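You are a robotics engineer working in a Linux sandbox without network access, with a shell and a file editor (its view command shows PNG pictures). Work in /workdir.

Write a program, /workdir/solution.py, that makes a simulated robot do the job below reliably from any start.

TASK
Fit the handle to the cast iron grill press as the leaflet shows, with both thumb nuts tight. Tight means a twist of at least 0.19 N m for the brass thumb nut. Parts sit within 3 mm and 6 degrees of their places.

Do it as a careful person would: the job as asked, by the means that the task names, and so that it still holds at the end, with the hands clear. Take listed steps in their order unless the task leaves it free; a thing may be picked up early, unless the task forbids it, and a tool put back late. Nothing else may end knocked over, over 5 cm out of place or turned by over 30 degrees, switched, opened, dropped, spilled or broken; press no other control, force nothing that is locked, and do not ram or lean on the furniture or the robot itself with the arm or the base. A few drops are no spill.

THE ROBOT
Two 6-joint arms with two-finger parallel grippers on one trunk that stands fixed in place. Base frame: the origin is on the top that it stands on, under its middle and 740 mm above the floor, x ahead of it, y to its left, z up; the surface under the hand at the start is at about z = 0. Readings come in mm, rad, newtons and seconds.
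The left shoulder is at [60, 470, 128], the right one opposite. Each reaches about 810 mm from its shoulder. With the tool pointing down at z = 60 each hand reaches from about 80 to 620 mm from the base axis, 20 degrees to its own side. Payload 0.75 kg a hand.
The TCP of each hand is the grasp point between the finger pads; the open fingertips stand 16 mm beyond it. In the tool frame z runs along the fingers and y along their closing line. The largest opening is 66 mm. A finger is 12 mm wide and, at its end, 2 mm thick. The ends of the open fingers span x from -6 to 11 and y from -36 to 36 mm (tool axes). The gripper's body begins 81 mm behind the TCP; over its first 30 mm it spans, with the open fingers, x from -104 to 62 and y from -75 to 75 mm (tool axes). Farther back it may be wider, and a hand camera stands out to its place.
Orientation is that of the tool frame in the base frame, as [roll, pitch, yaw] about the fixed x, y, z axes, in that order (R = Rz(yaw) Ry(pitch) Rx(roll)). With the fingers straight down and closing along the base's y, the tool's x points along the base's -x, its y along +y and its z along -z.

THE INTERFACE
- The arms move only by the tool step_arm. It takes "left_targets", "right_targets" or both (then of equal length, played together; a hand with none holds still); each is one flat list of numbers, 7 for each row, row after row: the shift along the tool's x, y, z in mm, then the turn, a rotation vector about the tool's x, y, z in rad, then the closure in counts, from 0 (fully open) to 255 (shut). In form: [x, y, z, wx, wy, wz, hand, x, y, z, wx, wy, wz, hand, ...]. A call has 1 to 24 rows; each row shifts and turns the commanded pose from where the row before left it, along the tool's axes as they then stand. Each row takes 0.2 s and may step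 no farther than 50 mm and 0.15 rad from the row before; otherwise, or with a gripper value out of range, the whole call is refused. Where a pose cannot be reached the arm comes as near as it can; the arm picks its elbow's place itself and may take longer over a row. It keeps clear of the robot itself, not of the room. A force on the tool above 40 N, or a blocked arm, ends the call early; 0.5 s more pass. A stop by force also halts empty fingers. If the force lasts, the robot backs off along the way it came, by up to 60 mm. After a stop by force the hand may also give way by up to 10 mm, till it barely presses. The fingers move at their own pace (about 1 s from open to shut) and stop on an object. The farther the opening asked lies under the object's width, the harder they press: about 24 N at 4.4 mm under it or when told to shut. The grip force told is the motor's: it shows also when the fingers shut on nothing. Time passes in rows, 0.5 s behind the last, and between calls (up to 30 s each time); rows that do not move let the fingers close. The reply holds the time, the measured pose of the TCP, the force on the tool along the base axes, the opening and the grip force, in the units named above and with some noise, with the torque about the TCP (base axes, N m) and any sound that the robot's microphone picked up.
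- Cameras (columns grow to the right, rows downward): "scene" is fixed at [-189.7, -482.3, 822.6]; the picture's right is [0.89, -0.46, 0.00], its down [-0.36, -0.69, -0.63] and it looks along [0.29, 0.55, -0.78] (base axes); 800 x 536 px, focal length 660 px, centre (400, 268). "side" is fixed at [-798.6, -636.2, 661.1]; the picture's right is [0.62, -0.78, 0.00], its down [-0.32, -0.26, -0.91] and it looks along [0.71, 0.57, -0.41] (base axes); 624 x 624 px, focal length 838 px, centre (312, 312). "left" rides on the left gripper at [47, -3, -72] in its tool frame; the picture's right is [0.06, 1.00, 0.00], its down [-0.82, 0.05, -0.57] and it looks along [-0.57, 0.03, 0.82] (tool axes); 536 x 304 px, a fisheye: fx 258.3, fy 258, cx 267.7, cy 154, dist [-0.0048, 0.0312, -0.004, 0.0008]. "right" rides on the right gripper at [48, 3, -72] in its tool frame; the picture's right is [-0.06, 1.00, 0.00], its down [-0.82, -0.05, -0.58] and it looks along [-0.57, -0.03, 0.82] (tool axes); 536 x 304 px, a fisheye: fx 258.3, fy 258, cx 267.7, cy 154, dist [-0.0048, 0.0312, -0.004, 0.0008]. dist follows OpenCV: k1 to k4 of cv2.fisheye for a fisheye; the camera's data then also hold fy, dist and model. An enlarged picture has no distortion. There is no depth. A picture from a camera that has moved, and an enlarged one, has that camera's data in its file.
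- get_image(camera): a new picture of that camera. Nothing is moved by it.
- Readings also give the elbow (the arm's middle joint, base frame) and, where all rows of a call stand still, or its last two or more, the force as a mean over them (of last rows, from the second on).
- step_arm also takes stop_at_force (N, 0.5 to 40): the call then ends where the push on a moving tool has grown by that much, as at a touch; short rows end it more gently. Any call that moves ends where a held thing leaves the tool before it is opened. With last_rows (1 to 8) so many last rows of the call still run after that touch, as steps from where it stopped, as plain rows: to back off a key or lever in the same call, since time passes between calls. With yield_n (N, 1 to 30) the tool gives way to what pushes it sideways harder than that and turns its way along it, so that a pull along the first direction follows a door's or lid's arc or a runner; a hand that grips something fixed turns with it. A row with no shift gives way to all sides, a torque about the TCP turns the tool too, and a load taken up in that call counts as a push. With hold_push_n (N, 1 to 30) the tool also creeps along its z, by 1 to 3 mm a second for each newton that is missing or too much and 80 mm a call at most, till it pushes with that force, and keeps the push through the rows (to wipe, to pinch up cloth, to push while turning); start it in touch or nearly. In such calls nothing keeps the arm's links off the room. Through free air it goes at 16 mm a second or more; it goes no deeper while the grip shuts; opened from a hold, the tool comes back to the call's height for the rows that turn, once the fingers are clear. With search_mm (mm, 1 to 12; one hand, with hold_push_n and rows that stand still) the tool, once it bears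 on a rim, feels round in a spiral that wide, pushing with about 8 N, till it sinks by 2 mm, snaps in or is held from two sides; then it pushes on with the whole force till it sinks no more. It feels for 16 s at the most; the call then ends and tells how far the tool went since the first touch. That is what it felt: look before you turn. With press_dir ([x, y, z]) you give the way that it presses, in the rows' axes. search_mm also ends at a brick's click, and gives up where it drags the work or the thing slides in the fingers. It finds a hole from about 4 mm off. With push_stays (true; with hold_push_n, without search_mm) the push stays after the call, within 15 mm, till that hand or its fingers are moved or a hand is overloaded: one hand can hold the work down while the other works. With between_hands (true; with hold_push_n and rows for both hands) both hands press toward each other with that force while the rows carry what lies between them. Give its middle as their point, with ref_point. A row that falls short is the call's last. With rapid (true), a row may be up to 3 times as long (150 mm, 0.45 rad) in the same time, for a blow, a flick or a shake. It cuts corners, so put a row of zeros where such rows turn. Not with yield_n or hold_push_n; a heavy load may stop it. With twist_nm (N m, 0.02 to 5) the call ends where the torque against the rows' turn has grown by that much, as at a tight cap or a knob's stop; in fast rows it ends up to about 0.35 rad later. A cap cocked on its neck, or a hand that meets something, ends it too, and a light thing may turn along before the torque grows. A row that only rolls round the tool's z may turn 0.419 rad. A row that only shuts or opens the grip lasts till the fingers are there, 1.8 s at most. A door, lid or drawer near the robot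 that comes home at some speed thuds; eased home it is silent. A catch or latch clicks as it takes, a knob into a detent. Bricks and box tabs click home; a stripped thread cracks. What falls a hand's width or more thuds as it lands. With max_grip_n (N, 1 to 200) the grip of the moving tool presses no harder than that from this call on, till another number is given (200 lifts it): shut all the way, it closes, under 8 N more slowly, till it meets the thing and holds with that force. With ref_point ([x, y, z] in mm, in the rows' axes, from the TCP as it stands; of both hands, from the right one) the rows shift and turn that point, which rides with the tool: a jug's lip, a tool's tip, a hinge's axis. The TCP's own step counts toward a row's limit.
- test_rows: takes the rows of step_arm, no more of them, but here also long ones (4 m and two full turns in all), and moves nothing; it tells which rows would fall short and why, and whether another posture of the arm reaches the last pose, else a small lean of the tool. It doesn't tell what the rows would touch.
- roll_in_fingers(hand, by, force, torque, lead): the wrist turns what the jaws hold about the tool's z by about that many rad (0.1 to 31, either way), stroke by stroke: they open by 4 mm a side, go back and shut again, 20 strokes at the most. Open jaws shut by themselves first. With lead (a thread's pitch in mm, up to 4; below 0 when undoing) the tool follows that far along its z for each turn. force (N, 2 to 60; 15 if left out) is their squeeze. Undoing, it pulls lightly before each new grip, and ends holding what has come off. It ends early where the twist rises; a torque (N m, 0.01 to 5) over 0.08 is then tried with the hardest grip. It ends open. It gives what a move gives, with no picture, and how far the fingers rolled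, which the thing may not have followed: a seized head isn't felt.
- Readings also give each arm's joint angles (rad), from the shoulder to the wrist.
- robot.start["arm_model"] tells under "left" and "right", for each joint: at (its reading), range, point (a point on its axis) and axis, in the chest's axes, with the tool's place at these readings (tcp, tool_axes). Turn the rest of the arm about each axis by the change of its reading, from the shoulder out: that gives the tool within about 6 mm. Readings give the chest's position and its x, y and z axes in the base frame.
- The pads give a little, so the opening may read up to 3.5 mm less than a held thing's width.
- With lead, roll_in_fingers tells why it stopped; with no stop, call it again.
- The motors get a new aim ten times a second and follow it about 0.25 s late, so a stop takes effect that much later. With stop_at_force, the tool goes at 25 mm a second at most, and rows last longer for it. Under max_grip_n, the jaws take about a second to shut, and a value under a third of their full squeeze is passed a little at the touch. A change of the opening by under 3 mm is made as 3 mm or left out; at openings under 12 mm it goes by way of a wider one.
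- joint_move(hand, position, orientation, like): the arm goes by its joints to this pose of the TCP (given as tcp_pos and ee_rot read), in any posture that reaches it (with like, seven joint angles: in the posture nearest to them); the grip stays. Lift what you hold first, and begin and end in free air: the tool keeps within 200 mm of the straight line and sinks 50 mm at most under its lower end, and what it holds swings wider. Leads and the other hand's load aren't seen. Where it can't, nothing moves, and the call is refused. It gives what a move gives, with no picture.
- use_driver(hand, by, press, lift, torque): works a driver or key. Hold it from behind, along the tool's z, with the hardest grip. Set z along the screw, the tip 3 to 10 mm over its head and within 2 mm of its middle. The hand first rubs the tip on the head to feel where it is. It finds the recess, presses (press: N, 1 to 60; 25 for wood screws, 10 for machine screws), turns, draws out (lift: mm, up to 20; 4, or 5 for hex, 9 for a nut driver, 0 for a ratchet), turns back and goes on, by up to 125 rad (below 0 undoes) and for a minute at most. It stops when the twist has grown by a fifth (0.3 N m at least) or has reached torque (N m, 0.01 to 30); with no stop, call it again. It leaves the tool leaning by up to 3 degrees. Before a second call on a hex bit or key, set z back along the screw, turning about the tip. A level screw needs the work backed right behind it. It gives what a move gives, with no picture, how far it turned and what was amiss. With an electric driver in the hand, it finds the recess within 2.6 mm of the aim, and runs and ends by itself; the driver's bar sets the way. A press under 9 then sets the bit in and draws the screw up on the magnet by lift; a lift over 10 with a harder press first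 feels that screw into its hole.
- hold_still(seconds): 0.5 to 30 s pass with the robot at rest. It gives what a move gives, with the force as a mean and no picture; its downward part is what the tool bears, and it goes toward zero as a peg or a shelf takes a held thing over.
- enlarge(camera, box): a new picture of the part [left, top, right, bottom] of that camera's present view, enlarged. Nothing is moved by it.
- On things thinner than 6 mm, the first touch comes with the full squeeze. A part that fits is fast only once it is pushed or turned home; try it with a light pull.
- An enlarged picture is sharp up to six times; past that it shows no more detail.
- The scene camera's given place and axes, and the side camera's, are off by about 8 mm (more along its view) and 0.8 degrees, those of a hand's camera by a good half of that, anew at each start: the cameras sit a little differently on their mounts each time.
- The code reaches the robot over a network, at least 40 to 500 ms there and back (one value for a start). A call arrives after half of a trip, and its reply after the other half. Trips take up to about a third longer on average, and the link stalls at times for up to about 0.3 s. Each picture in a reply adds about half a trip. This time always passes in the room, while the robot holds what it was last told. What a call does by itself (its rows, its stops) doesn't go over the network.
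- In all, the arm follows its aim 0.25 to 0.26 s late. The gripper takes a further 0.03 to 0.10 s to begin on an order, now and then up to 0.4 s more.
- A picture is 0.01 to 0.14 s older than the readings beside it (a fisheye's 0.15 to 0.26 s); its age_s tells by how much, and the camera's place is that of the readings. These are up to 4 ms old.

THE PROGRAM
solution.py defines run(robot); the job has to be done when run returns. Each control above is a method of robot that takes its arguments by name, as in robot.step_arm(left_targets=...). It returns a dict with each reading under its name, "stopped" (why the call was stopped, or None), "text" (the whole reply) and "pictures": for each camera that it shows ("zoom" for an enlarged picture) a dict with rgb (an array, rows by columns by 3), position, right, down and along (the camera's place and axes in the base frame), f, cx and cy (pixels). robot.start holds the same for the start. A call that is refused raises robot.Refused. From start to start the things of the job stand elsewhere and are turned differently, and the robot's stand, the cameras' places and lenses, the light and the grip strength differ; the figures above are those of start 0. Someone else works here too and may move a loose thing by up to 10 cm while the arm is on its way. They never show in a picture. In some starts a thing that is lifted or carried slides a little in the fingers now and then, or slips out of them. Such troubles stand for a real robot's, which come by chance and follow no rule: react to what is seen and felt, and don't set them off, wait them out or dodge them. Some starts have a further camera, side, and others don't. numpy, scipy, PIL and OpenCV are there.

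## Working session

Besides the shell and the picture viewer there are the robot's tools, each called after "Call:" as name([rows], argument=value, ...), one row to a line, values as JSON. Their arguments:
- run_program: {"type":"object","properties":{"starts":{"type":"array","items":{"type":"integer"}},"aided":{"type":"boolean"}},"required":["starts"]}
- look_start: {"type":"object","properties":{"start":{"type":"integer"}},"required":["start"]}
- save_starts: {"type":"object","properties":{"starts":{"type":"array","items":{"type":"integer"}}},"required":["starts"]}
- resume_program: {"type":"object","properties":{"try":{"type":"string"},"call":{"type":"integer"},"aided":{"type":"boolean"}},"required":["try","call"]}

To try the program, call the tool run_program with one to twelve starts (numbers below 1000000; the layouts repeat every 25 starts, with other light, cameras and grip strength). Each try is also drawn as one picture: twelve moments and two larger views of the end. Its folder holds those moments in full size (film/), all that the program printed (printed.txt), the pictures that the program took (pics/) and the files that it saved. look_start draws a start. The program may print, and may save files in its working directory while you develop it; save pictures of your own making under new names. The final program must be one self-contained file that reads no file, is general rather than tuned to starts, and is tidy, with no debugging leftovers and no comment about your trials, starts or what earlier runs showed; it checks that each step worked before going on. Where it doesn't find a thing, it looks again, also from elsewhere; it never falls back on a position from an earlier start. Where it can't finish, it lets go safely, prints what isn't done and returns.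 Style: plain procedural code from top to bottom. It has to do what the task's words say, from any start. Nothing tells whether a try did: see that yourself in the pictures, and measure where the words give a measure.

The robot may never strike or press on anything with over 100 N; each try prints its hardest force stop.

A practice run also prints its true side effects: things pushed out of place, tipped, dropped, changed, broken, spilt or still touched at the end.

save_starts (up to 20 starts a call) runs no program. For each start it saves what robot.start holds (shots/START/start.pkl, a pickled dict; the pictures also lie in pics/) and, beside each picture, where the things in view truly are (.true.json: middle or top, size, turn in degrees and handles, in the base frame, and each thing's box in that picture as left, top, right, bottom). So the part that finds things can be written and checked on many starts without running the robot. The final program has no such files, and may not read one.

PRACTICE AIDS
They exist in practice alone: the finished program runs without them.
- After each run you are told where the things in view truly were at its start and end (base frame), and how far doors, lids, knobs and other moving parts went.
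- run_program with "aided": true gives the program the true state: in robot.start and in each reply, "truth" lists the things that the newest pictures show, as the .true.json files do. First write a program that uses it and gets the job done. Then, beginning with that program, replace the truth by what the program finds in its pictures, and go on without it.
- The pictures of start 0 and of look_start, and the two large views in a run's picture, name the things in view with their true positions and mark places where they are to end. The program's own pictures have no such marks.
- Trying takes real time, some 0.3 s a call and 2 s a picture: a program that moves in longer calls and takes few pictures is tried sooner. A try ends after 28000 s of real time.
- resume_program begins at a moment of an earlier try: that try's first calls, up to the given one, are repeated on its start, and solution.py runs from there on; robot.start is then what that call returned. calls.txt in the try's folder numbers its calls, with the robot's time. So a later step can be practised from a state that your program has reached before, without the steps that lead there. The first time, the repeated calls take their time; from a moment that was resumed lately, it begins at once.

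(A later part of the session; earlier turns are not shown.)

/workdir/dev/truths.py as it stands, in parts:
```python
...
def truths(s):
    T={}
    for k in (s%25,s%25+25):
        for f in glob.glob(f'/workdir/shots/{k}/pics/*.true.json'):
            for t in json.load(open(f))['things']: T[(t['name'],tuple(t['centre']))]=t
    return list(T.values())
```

```bash
cd /workdir && cat dev/e5.py dev/log.py dev/mock.py dev/off.py dev/mk.sh dev/mont.py dev/truths.py
```

```text
PLATE_OUTLINE=rounded_outline(PLATE_HALF,PLATE_CORNER)
def see_plate(view,first=False):
    hand=view.hand
    idx=np.arange(41)[SLOT[hand]][OFFSET]
    S.spread[idx,idx]+=(0.002**2)*np.abs(view.q-S.last_look[hand]).sum(); S.last_look[hand]=view.q
    def model(x):
        T=inverse(camera_pose(view,x))@flat_pose(*x[PLATE])
        return (*prism_edges(T,PLATE_OUTLINE,PLATE_TOP),np.ones(len(PLATE_OUTLINE[0]),bool))
    g=view.log.mean(2); guess=S.state.copy()
    if first:
        rng=np.random.default_rng(0); best=-1e9
        L=np.linalg.cholesky(S.spread)
        for k in range(3000):
            x=S.state+L@rng.normal(size=41)*1.2
            P,Q,_,_=model(x); d=sample(g,pixels(view,P+(Q-P)*14))-sample(g,pixels(view,P-(Q-P)*14))
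            s=np.nansum(np.clip(d,-.3,.6))
            if s>best: best,guess=s,x
    x,P,share,n=fit_edges(view,g,model,S.state,S.spread,(12,8,5,3,2,2) if first else (8,5,3,2,2),0.25,1.0,guess)
    note('plate',hand,round(share,2),n,'dq',x[SLOT[hand]][:6]/DEG,'mount',x[SLOT[hand]][6:9],'plate',x[38:40],round(x[40]/DEG,2))
    if share>0.5 and n>40: S.state,S.spread=x,P
    view.pose=camera_pose(view,S.state)
def calib(hand):
    sg=SIDE[hand]; px,py=S.state[38:40]
    for k,(yaw,lean,d) in enumerate([(50,30,190),(20,25,160),(-50,0,160),(90,35,150),(130,20,150),(20,15,130),(-100,0,150)]):
        R=pointing(sg*yaw*DEG,lean*DEG); T=pose(np.array([px,py,0])+R@[25,0,-d],R)
        T=max((shifted(T,[dx,dy*sg,0]) for dx in(0,20,-20) for dy in(0,20,40)),key=lambda T:min(reach_margin(hand,T),8))
        if reach_margin(hand,T)<0: note('skip',k); continue
        move(hand,T); see_plate(take(hand),k==0)
def run(robot):
    begin(robot); t=truth('plate')[0]; S.state[PLATE]=t['centre'][0],t['centre'][1],t['yaw']*DEG
    for h in HANDS: move(h,pose([260,SIDE[h]*420,250],pointing(0)))
    for h in HANDS:
        sg=SIDE[h]
        move(h,pose([230,sg*150,200],pointing(0))); calib(h)
        move(h,pose([230,sg*150,200],pointing(0)),pose([260,sg*420,150],pointing(0,15*DEG)))
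        for gap in (66,45,24,12):
            set_fingers(h,gap,2); take(h,[148,40,388,280]); take(h)
        set_fingers(h,66)
        for name,zt in ((('standoff',12),('handle',12)) if h=='left' else (('nut',4),)):
            t=truth(name)[0]; c=np.array(t['centre']); top=t['foot_top_z'][1]
            for lean in ((0,20) if name!='nut' else (0,)):
                yaw=(t['yaw']%180)*DEG if name=='handle' else 0
                R=pointing(yaw,lean*DEG); p=np.array([c[0],c[1],top+(4 if name!='standoff' else -3)])
                T=pose(p,R); move(h,shifted(T,[0,0,70])); take(h,[188,0,348,160])
                set_fingers(h,t['size'][1]+14)
                move(h,shifted(T,[0,0,25])); n0=len(LOG); ok=settle(h,shifted(T,[0,0,25]),sideways=.7); note('settle',ok,len(LOG)-n0)
                take(h,[208,20,328,140])
                move(h,T,pace=6); note('at grasp err',tool_now(h)[:3,3]-p);  n0=len(LOG); ok=settle(h,T,sideways=.7); note('settle',ok,len(LOG)-n0)
                set_fingers(h,0,3); note('gripped',S.reply[h+'_finger_gap'],S.reply[h+'_grasp_force'],tool_now(h)[:3,3]-p)
                move(h,shifted(T,[0,0,60]),pace=10); take(h,[208,50,328,170] if name!='handle' else [118,0,418,300]); take(h)
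                note('held',[(q['centre'],q['tilt']) for q in truth(name,S.truth)],'expected',apply(tool_now(h)@inverse(T),c))
                move(h,T,pace=8); set_fingers(h,t['size'][1]+14,2); move(h,shifted(T,[0,0,60]),pace=10); set_fingers(h,66)
        move(h,pose([260,SIDE[h]*420,250],pointing(0)))
    save()


# ---------------------------------------------------------------- development only
import pickle, time
np.set_printoptions(precision=2,suppress=True,linewidth=170)
LOG=[]; NOTES=open('notes.txt','w')
def note(*a): print('[%d %.0fs]'%(len(LOG),S.reply['time_s']),*a,file=NOTES,flush=True)
import faulthandler
WATCH=open('watchdog.txt','w')
_call=call
T0=time.time(); LIMIT=1500
faulthandler.dump_traceback_later(200,exit=True,file=WATCH)
def call(name,**k):
    if time.time()-T0>LIMIT or len(LOG)>2500:
        save(); raise SystemError('watchdog: too long')
    faulthandler.dump_traceback_later(300,exit=True,file=WATCH)
    r=_call(name,**k)
    LOG.append(dict(n=len(LOG)+1,name=name,args=k,cmd={h:S.command[h].copy() for h in HANDS},state=S.state.copy(),r={a:b for a,b in r.items() if a!='pictures'},last={a:b for a,b in S.reply.items() if a not in('pictures','truth')}))
    if 'truth' in r: S.truth=r['truth']
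    extra=[l for l in r['text'].split('\n') if not l.startswith(('time_s','left_','right_','chest')) and 'joints allow' not in l and l!='taken' and 'times; it has' not in l and name!='test_rows']
    if extra or r['stopped']: note('   <%s>'%name,extra,r['stopped'])
    return r
def save():
    pickle.dump(dict(log=LOG,start={a:b for a,b in S.robot.start.items() if a!='pictures'},mount=S.mount,state=S.state),open('log.pkl','wb'))
def truth(name,things=None):
    return [t for t in (things or S.robot.start['truth']) if name in t['name'] and 'tray' not in t['name']]
"""A stand-in robot with ideal motion and stale pictures: catches crashes and endless loops before a real try."""
import sys,pickle,json,glob,os,numpy as np
from scipy.spatial.transform import Rotation as Rot
os.makedirs('/tmp/mock',exist_ok=True); os.chdir('/tmp/mock')
G={}; exec(compile(open('/workdir/solution.py').read(),'solution.py','exec'),G)
sys.path.insert(0,'/workdir/dev'); from truths import truths
class Robot:
    class Refused(Exception): pass
    def __init__(s,n):
        s.start=pickle.load(open(f'/workdir/shots/{n}/start.pkl','rb')); s.start['truth']=truths(n); s.r={k:v for k,v in s.start.items() if k!='pictures'}; s.n=0
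        s.T={h:G['pose'](s.start[h+'_tcp_pos'],Rot.from_euler('xyz',s.start[h+'_ee_rot']).as_matrix()) for h in G['HANDS']}
    def out(s,**k):
        s.n+=1; r=dict(s.r,text='',stopped=None,pictures={},**k); return r
    def step_arm(s,**k):
        for h in G['HANDS']:
            rows=np.reshape(k.get(h+'_targets',[]),(-1,7)); assert len(rows)<=24
            for row in rows:
                assert np.linalg.norm(row[:3])<=50 and (np.linalg.norm(row[3:6])<=0.15 or (abs(row[3:5]).max()<1e-9 and abs(row[5])<=.419)) and 0<=row[6]<=255,row
                s.T[h]=s.T[h]@G['pose'](row[:3],G['turn'](row[3:6])); s.r[h+'_finger_gap']=66*(1-row[6]/255)
                q=np.array(s.r[h+'_joint angles'])[G['JOINTS']]; q,e=G['solve_joints'](h,s.T[h],q,true=False)
                if e>1 or q[0]>1.338 or abs(q[5])>3.05: print('mock: out of reach',h,q.round(2),round(e,1))
                s.r[h+'_joint angles']=list(np.insert(q,2,0))
            if len(rows):
                T=G['forward'](h,q-G['DROOP'])[0]; s.r[h+'_tcp_pos']=list(T[:3,3]); s.r[h+'_ee_rot']=list(Rot.from_matrix(T[:3,:3]).as_euler('xyz'))
        return s.out()
    def pic(s,c):
        p=dict(s.start['pictures'][c])
        if c in s.T: T=s.T[c]@G['S'].mount[c]; p.update(position=T[:3,3],right=T[:3,0],down=T[:3,1],along=T[:3,2])
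        return p
    def get_image(s,camera): return dict(text='',stopped=None,pictures={camera:s.pic(camera)},truth=s.start['truth'])
    def enlarge(s,camera,box): return dict(text='',stopped=None,pictures={'zoom':s.pic(camera)},truth=s.start['truth'])
    def __getattr__(s,name): return lambda **k:s.out()
r=Robot(int(sys.argv[1])); G['run'](r); print('mock ran to its end after',r.n,'moves')
import glob,pickle,json,sys,types
import numpy as np
from PIL import Image
for f in sorted(glob.glob('/workdir/src/[0-9]*.py')): exec(compile(open(f).read(),f,'exec'))
from mont import mont
from truths import truths
np.set_printoptions(precision=2,suppress=True,linewidth=170)
def offline(s):
    begin(types.SimpleNamespace(start=pickle.load(open(f'/workdir/shots/{s}/start.pkl','rb'))))
def loadpic(f):
    c=json.load(open(f.replace('.png','.json'))); c['rgb']=np.array(Image.open(f).convert('RGB')); return c
#!/bin/bash
# usage: mk.sh experiment.py  -> solution.py with logging
cd /workdir; cat src/[0-9]*.py dev/log.py "$@" > solution.py; python3 -m py_compile solution.py && date
import sys,glob
from PIL import Image,ImageDraw
def mont(files,cols=3,scale=1,out='/tmp/a.png'):
    ims=[Image.open(f).convert('RGB') if isinstance(f,str) else Image.fromarray(f) for f in files]
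    w=int(max(i.size[0] for i in ims)*scale);h=int(max(i.size[1] for i in ims)*scale)
    W=Image.new('RGB',(w*min(cols,len(ims)),h*((len(ims)+cols-1)//cols)))
    for k,i in enumerate(ims):
        i=i.resize((int(i.size[0]*scale),int(i.size[1]*scale)),Image.LANCZOS)
        if isinstance(files[k],str): ImageDraw.Draw(i).text((3,3),files[k].split('/')[-1],fill=(0,255,0))
        W.paste(i,((k%cols)*w,(k//cols)*h))
    W.save(out)
if __name__=='__main__':
    mont(sys.argv[3:],int(sys.argv[1]),float(sys.argv[2]))
import json,glob,numpy as np
def truths(s):
    T={}
    for k in (s%25,s%25+25):
        for f in glob.glob(f'/workdir/shots/{k}/pics/*.true.json'):
            for t in json.load(open(f))['things']: T[(t['name'],tuple(t['centre']))]=t
    return list(T.values())
```

```bash
cd /workdir && ls runs/011_start17 runs/011_start17/pics/*.png | head -80; cat runs/011_start17/notes.txt | cut -c1-220; ls start0/pics
```

```text
runs/011_start17/pics/000_left.png
runs/011_start17/pics/000_right.png
runs/011_start17/pics/000_scene.png
runs/011_start17/pics/000_side.png
runs/011_start17/pics/007_left.png
runs/011_start17/pics/010_left.png
runs/011_start17/pics/013_left.png
runs/011_start17/pics/017_left.png
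runs/011_start17/pics/023_left.png
runs/011_start17/pics/027_left.png
runs/011_start17/pics/030_left.png
runs/011_start17/pics/035_zoom.png
runs/011_start17/pics/036_left.png
runs/011_start17/pics/039_zoom.png
runs/011_start17/pics/040_left.png
runs/011_start17/pics/042_zoom.png
runs/011_start17/pics/043_left.png
runs/011_start17/pics/046_zoom.png
runs/011_start17/pics/047_left.png
runs/011_start17/pics/051_zoom.png
runs/011_start17/pics/072_zoom.png
runs/011_start17/pics/094_zoom.png
runs/011_start17/pics/095_left.png
runs/011_start17/pics/102_zoom.png
runs/011_start17/pics/108_zoom.png
runs/011_start17/pics/128_zoom.png
runs/011_start17/pics/129_left.png
runs/011_start17/pics/136_zoom.png
runs/011_start17/pics/143_zoom.png
runs/011_start17/pics/151_zoom.png
runs/011_start17/pics/152_left.png
runs/011_start17/pics/158_zoom.png
runs/011_start17/pics/171_zoom.png
runs/011_start17/pics/178_zoom.png
runs/011_start17/pics/179_left.png
runs/011_start17/pics/188_right.png
runs/011_start17/pics/190_right.png
runs/011_start17/pics/193_right.png
runs/011_start17/pics/196_right.png
runs/011_start17/pics/202_right.png
runs/011_start17/pics/206_right.png
runs/011_start17/pics/208_right.png
runs/011_start17/pics/213_zoom.png
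runs/011_start17/pics/214_right.png
runs/011_start17/pics/216_zoom.png
runs/011_start17/pics/217_right.png
runs/011_start17/pics/219_zoom.png
runs/011_start17/pics/220_right.png
runs/011_start17/pics/222_zoom.png
runs/011_start17/pics/223_right.png
runs/011_start17/pics/226_zoom.png
runs/011_start17/pics/245_zoom.png
runs/011_start17/pics/256_zoom.png
runs/011_start17/pics/257_right.png

runs/011_start17:
calls.txt
film
film.png
log.pkl
notes.txt
pics
printed.txt
solution.py
watchdog.txt
[5 14s] plate left 1.0 115 dq [-0.81  0.08  0.19  2.01  1.07  1.58] mount [-0.02 -0.24 -1.06] plate [258.56 -31.94] 90.04
[7 20s] plate left 0.99 113 dq [-0.72  0.18  0.13  2.21  0.78  1.97] mount [-2.09 -0.02 -1.99] plate [259.13 -32.32] 90.38
[9 26s] plate left 0.9 99 dq [-0.78  0.21 -0.16  2.32  1.11  2.12] mount [-2.41 -1.51 -0.23] plate [259.44 -33.49] 90.31
[12 35s] plate left 1.0 104 dq [-0.67  0.14 -0.16  2.32  0.95  2.55] mount [-2.94 -1.59  0.34] plate [259.64 -34.5 ] 90.74
[16 51s] plate left 0.91 102 dq [-0.7   0.19 -0.18  2.38  0.91  2.68] mount [-2.91 -1.57  0.28] plate [259.67 -34.66] 90.81
[19 61s] plate left 0.86 99 dq [-0.72  0.17 -0.21  2.35  0.91  2.59] mount [-2.93 -1.61  0.26] plate [259.62 -34.48] 90.76
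[21 67s] plate left 1.0 106 dq [-0.76  0.13 -0.18  2.31  0.92  2.52] mount [-2.74 -1.95  0.36] plate [259.73 -34.67] 90.65
[54 118s] settle False 14
[56 121s] at grasp err [-0.74  3.69 -0.86]
[70 143s] settle False 14
[71 145s] gripped 14.6 33.3 [1.49 1.18 0.04]
[74 148s] held [([181.0, 108.0, 83.0], 0), ([206.0, 229.0, 22.0], 0)] expected [182.77 106.52  82.82]
[84 167s] settle True 2
[86 170s] at grasp err [-1.08  2.57  0.51]
[99 191s] settle True 13
[100 192s] gripped 14.5 32.9 [ 0.9   0.49 -1.92]
[103 195s] held [([184.0, 107.0, 85.0], 0), ([206.0, 229.0, 22.0], 0)] expected [186.46 105.07  83.28]
[114 218s] settle True 3
[116 222s] at grasp err [-1.55  3.68  0.05]
[119 226s] settle True 3
[120 228s] gripped 29.1 33.4 [ 0.13 -0.74  1.17]
[123 231s] held [([304.0, 172.0, 75.0], 1)] expected [301.38 170.16  76.12]
[139 260s] settle True 8
[141 263s] at grasp err [-0.32  0.87 -0.42]
[143 266s] settle True 2
[144 268s] gripped 29.1 33.4 [ 0.17 -0.83  0.  ]
[147 270s] held [([303.0, 172.0, 76.0], 1)] expected [300.93 170.36  75.43]
[155 292s] plate right 0.95 99 dq [ 0.6  -0.14 -0.07 -2.38 -1.42 -0.77] mount [ 0.3  -0.53  1.16] plate [265.6  -32.45] 91.4
[157 298s] plate right 0.9 115 dq [ 1.35 -0.04 -0.14 -2.87 -2.01 -0.4 ] mount [-1.08  0.52 -1.77] plate [267.84 -31.55] 91.6
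[159 303s] plate right 0.92 109 dq [ 1.41  0.01  0.38 -3.16 -2.6  -0.73] mount [ 1.15  0.2  -4.39] plate [267.44 -31.94] 91.65
[162 313s] plate right 1.0 108 dq [ 1.34 -0.    0.36 -3.07 -2.74 -0.77] mount [ 1.34 -0.05 -5.12] plate [267.66 -31.83] 91.67
[167 334s] plate right 0.93 103 dq [ 1.41  0.19  0.4  -2.9  -3.02 -0.71] mount [ 1.87 -0.24 -5.85] plate [267.7  -31.61] 91.58
[170 344s] plate right 0.86 110 dq [ 1.41  0.15  0.41 -3.01 -3.   -0.63] mount [ 2.03 -0.21 -5.93] plate [267.58 -31.68] 91.57
[172 349s] plate right 1.0 107 dq [ 1.4   0.17  0.46 -3.05 -3.06 -0.69] mount [ 2.23 -0.26 -6.05] plate [267.6  -31.65] 91.56
[205 400s] settle True 14
[207 403s] at grasp err [-2.62 -3.97  0.38]
[214 414s] settle True 7
[215 416s] gripped 0.0 25.6 [ 0.21 -0.49  2.43]
[218 419s] held [([313.0, -220.0, 12.0], 0), ([255.0, -249.0, 12.0], 0)] expected [ 302.75 -220.93   76.11]
000_left.json
000_left.png
000_right.json
000_right.png
000_scene.json
000_scene.png
000_side.json
000_side.png
```

View /workdir/start0/pics/000_scene.png

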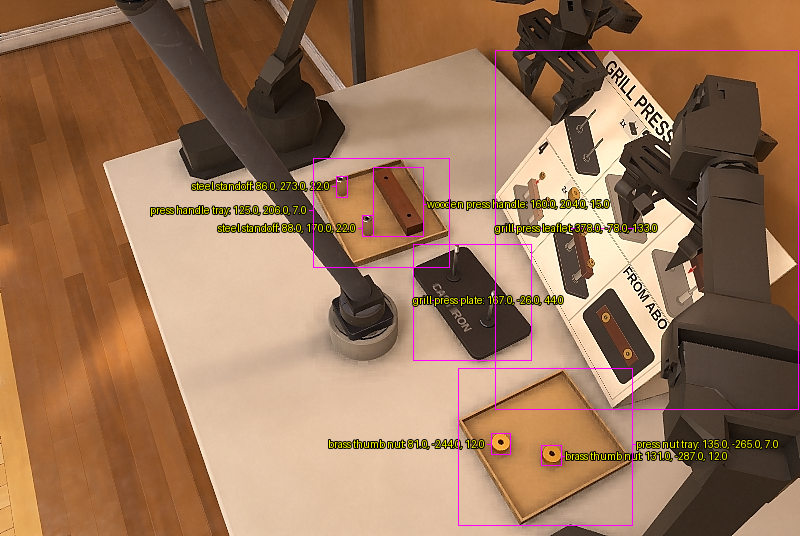

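```bash
cd /workdir/runs/011_start17/pics && python3 ../../../dev/mont.py 4 0.75 035_zoom.png 039_zoom.png 042_zoom.png 046_zoom.png 213_zoom.png 216_zoom.png 219_zoom.png 222_zoom.png && cp /tmp/a.png /tmp/a1.png && python3 ../../../dev/mont.py 4 0.75 051_zoom.png 072_zoom.png 094_zoom.png 102_zoom.png 108_zoom.png 128_zoom.png 136_zoom.png 143_zoom.png 151_zoom.png 158_zoom.png 171_zoom.png 178_zoom.png && cp /tmp/a.png /tmp/a2.png
```

```text
(no output)
```

View /tmp/a1.png

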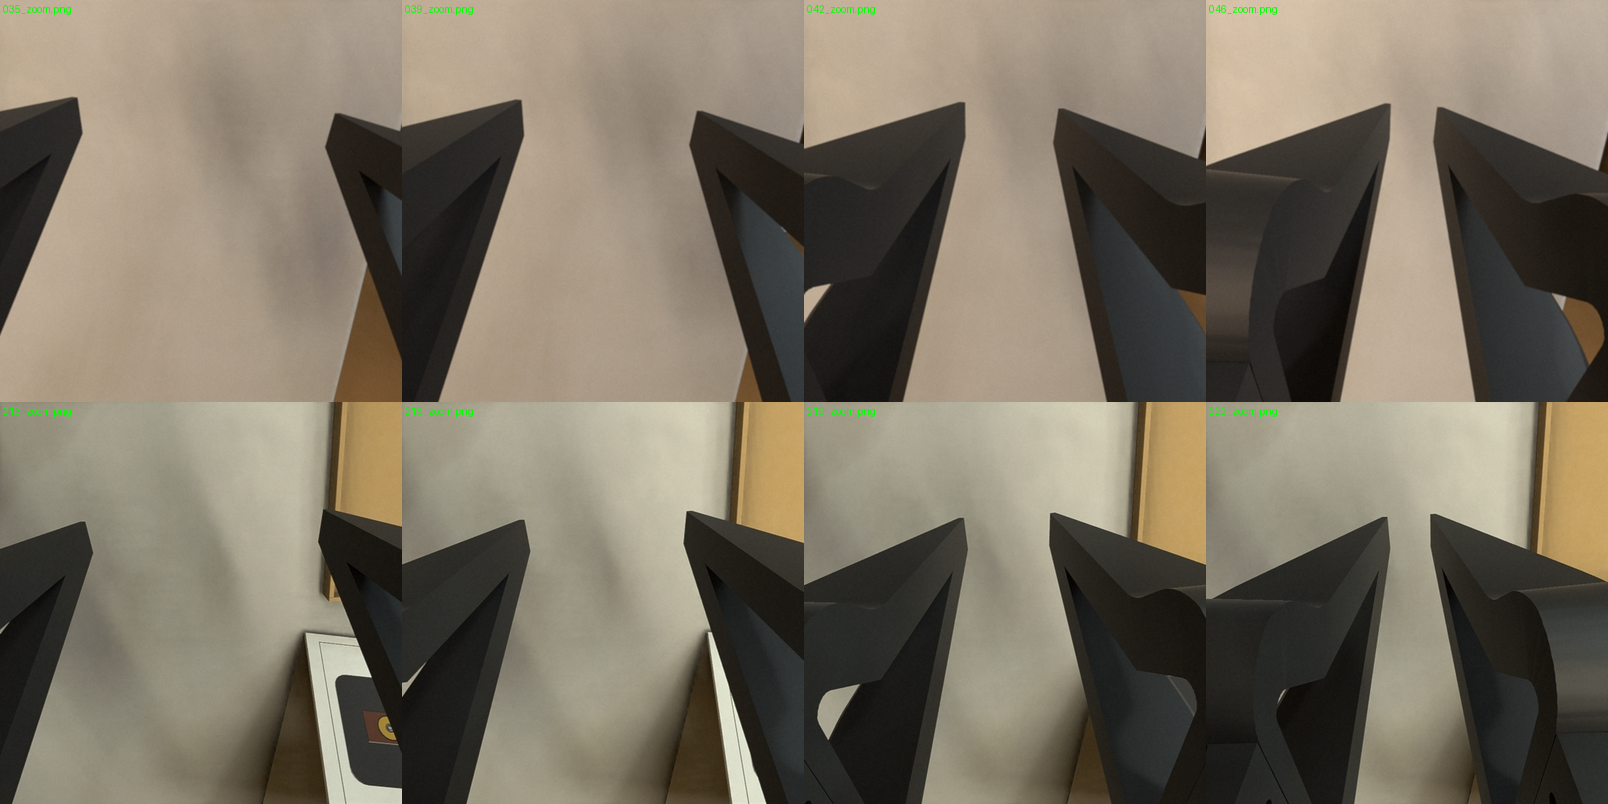

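View /tmp/a2.png

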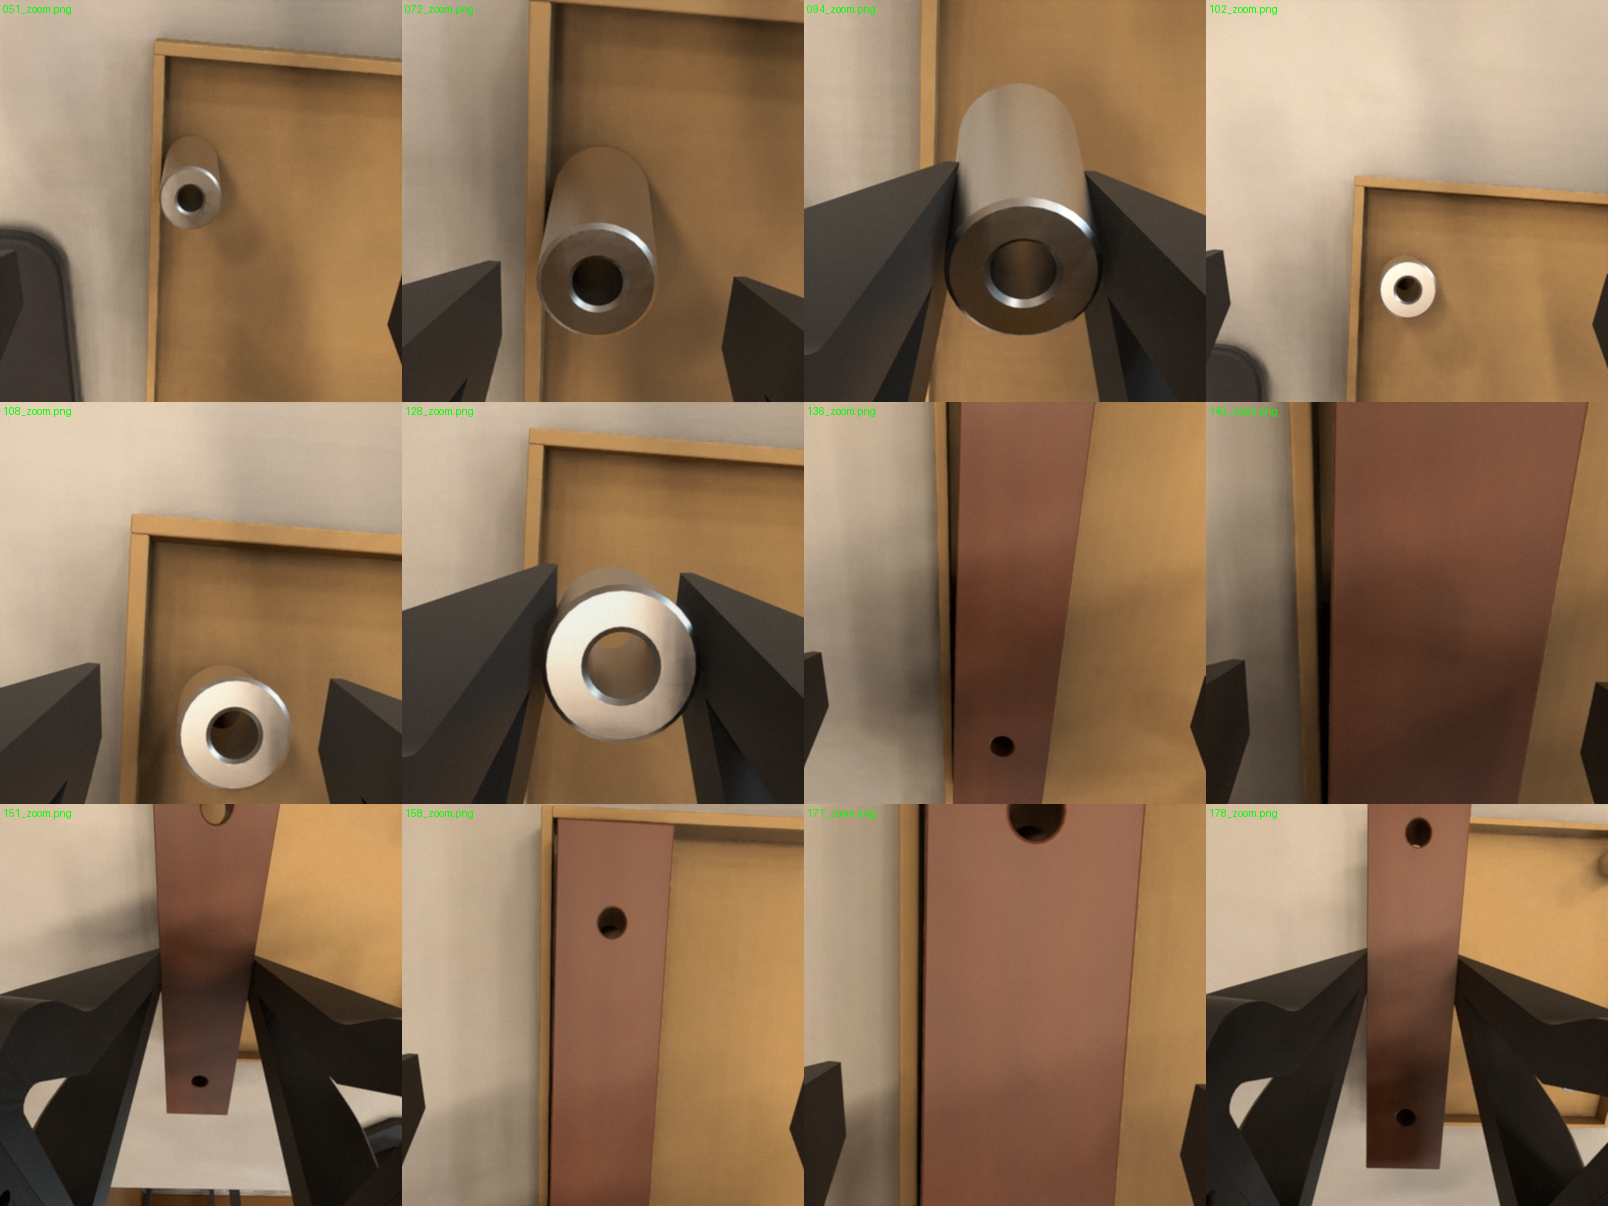

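```bash
cd /workdir/runs/011_start16/pics && ls *zoom.png | tail -4; python3 ../../../dev/mont.py 3 1 $(ls *zoom.png | tail -3) ../../011_start17/pics/226_zoom.png ../../011_start17/pics/245_zoom.png  $(ls *right.png | tail -1); cd /workdir; cat > /tmp/lay.py <<'E'
import sys; sys.path.insert(0,'/workdir/dev')
from truths import truths
for s in range(25):
    T=truths(s); o=[]
    for key in ('plate','standoff','wooden','thumb nut','leaflet','handle tray','nut tray'):
        o.append(' '.join('(%d,%d%s)'%(t['centre'][0],t['centre'][1],',%d'%t['yaw'] if key in('plate','wooden','leaflet') else '') for t in T if key in t['name']))
    print(s,' | '.join(o))
E
python3 /tmp/lay.py
```

```text
239_zoom.png
243_zoom.png
261_zoom.png
281_zoom.png
0 (167,-26,-88) | (86,273) (88,170) | (160,204,-93) | (131,-287) (81,-244) | (378,-78,-100) | (125,206) | (135,-265)
1 (193,-34,-93) | (127,126) (230,111) | (128,215,169) | (77,-226) (122,-273) | (381,2,-87) | (135,185) | (135,-265)
2 (137,-47,-89) | (107,267) (101,207) | (164,180,-94) | (79,-230) (126,-262) | (377,-12,-95) | (129,182) | (135,-265)
3 (137,-65,-80) | (64,236) (193,101) | (170,203,-88) | (205,-262) (143,-314) | (358,3,-87) | (135,202) | (137,-268)
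4 (118,-16,-91) | (163,210) (-3,155) | (103,227,-90) | (145,-178) (147,-223) | (332,-6,-94) | (68,227) | (85,-215)
5 (142,24,-91) | (77,210) (123,233) | (170,235,-90) | (198,-244) (99,-246) | (384,-76,-87) | (135,235) | (157,-219)
6 (131,-61,-84) | (131,285) (163,81) | (178,204,-91) | (169,-287) (174,-216) | (352,-103,-93) | (143,204) | (129,-268)
7 (165,-45,-65) | (55,191) (96,289) | (186,182,-88) | (183,-205) (67,-298) | (390,-113,-94) | (151,181) | (130,-258)
8 (148,-47,-106) | (90,191) (87,291) | (166,189,-87) | (195,-277) (131,-271) | (342,-75,-91) | (131,187) | (122,-261)
9 (167,-32,-95) | (63,289) (107,265) | (170,185,-90) | (157,-213) (147,-263) | (383,-172,-85) | (135,185) | (142,-269)
10 (179,-51,-79) | (197,279) (40,213) | (150,209,-62) | (168,-271) (69,-233) | (388,-146,-82) | (123,188) | (135,-265)
11 (138,-72,-97) | (93,262) (96,105) | (159,187,-82) | (114,-314) (178,-293) | (374,-52,-85) (375,-55,-85) | (125,183) | (135,-265)
12 (208,-57,-71) | (278,163) (143,100) | (206,188,-86) | (204,-217) (127,-264) | (439,-43,-89) | (171,185) | (182,-268)
13 (144,-50,-86) | (88,190) (83,130) | (170,185,-90) | (223,-290) (107,-292) | (365,17,-88) | (135,185) | (155,-257)
14 (175,-40,-119) | (50,206) (96,205) | (126,250,-2) | (164,-213) (197,-298) | (391,-37,-91) | (125,209) | (132,-267)
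15 (140,-68,-80) | (77,187) (40,126) | (165,163,100) | (117,-210) (166,-283) | (376,12,-89) |  | (129,-269)
16 (177,-34,-80) | (115,154) (178,210) | (222,192,-87) | (152,-230) (208,-304) | (408,-131,-85) | (187,190) | (185,-265)
17 (263,-32,91) | (185,103) (206,229) | (302,168,-92) | (302,-219) (250,-249) | (479,-163,-100) | (238,186) | (235,-265)
18 (147,-53,-113) | (120,111) (69,269) | (170,185,-90) | (165,-308) (135,-231) | (391,-105,-84) |  | (155,-254)
19 (131,-44,-101) | (119,183) (55,282) | (156,198,-91) | (175,-323) (204,-275) | (378,-91,-79) |  | (135,-265)
20 (143,-55,-94) | (69,120) (125,259) | (170,185,-90) | (153,-249) (207,-237) |  |  | (138,-256)
21 (138,-9,84) | (25,234) (68,176) | (120,235,-90) | (120,-239) (19,-220) | (330,37,-93) | (85,235) | (85,-215)
22 (146,-53,-84) | (59,233) (208,251) | (160,174,-98) | (154,-274) (53,-192) | (383,-1,-85) | (126,179) | (122,-250)
23 (185,-58,71) | (129,178) (76,287) | (182,196,76) | (161,-293) (182,-224) | (390,-103,-89) | (128,190) | (135,-266)
24 (174,-55,-119) | (47,158) (54,256) | (151,212,-87) | (124,-213) (74,-250) | (390,-41,-88) | (116,210) | (135,-265)
```

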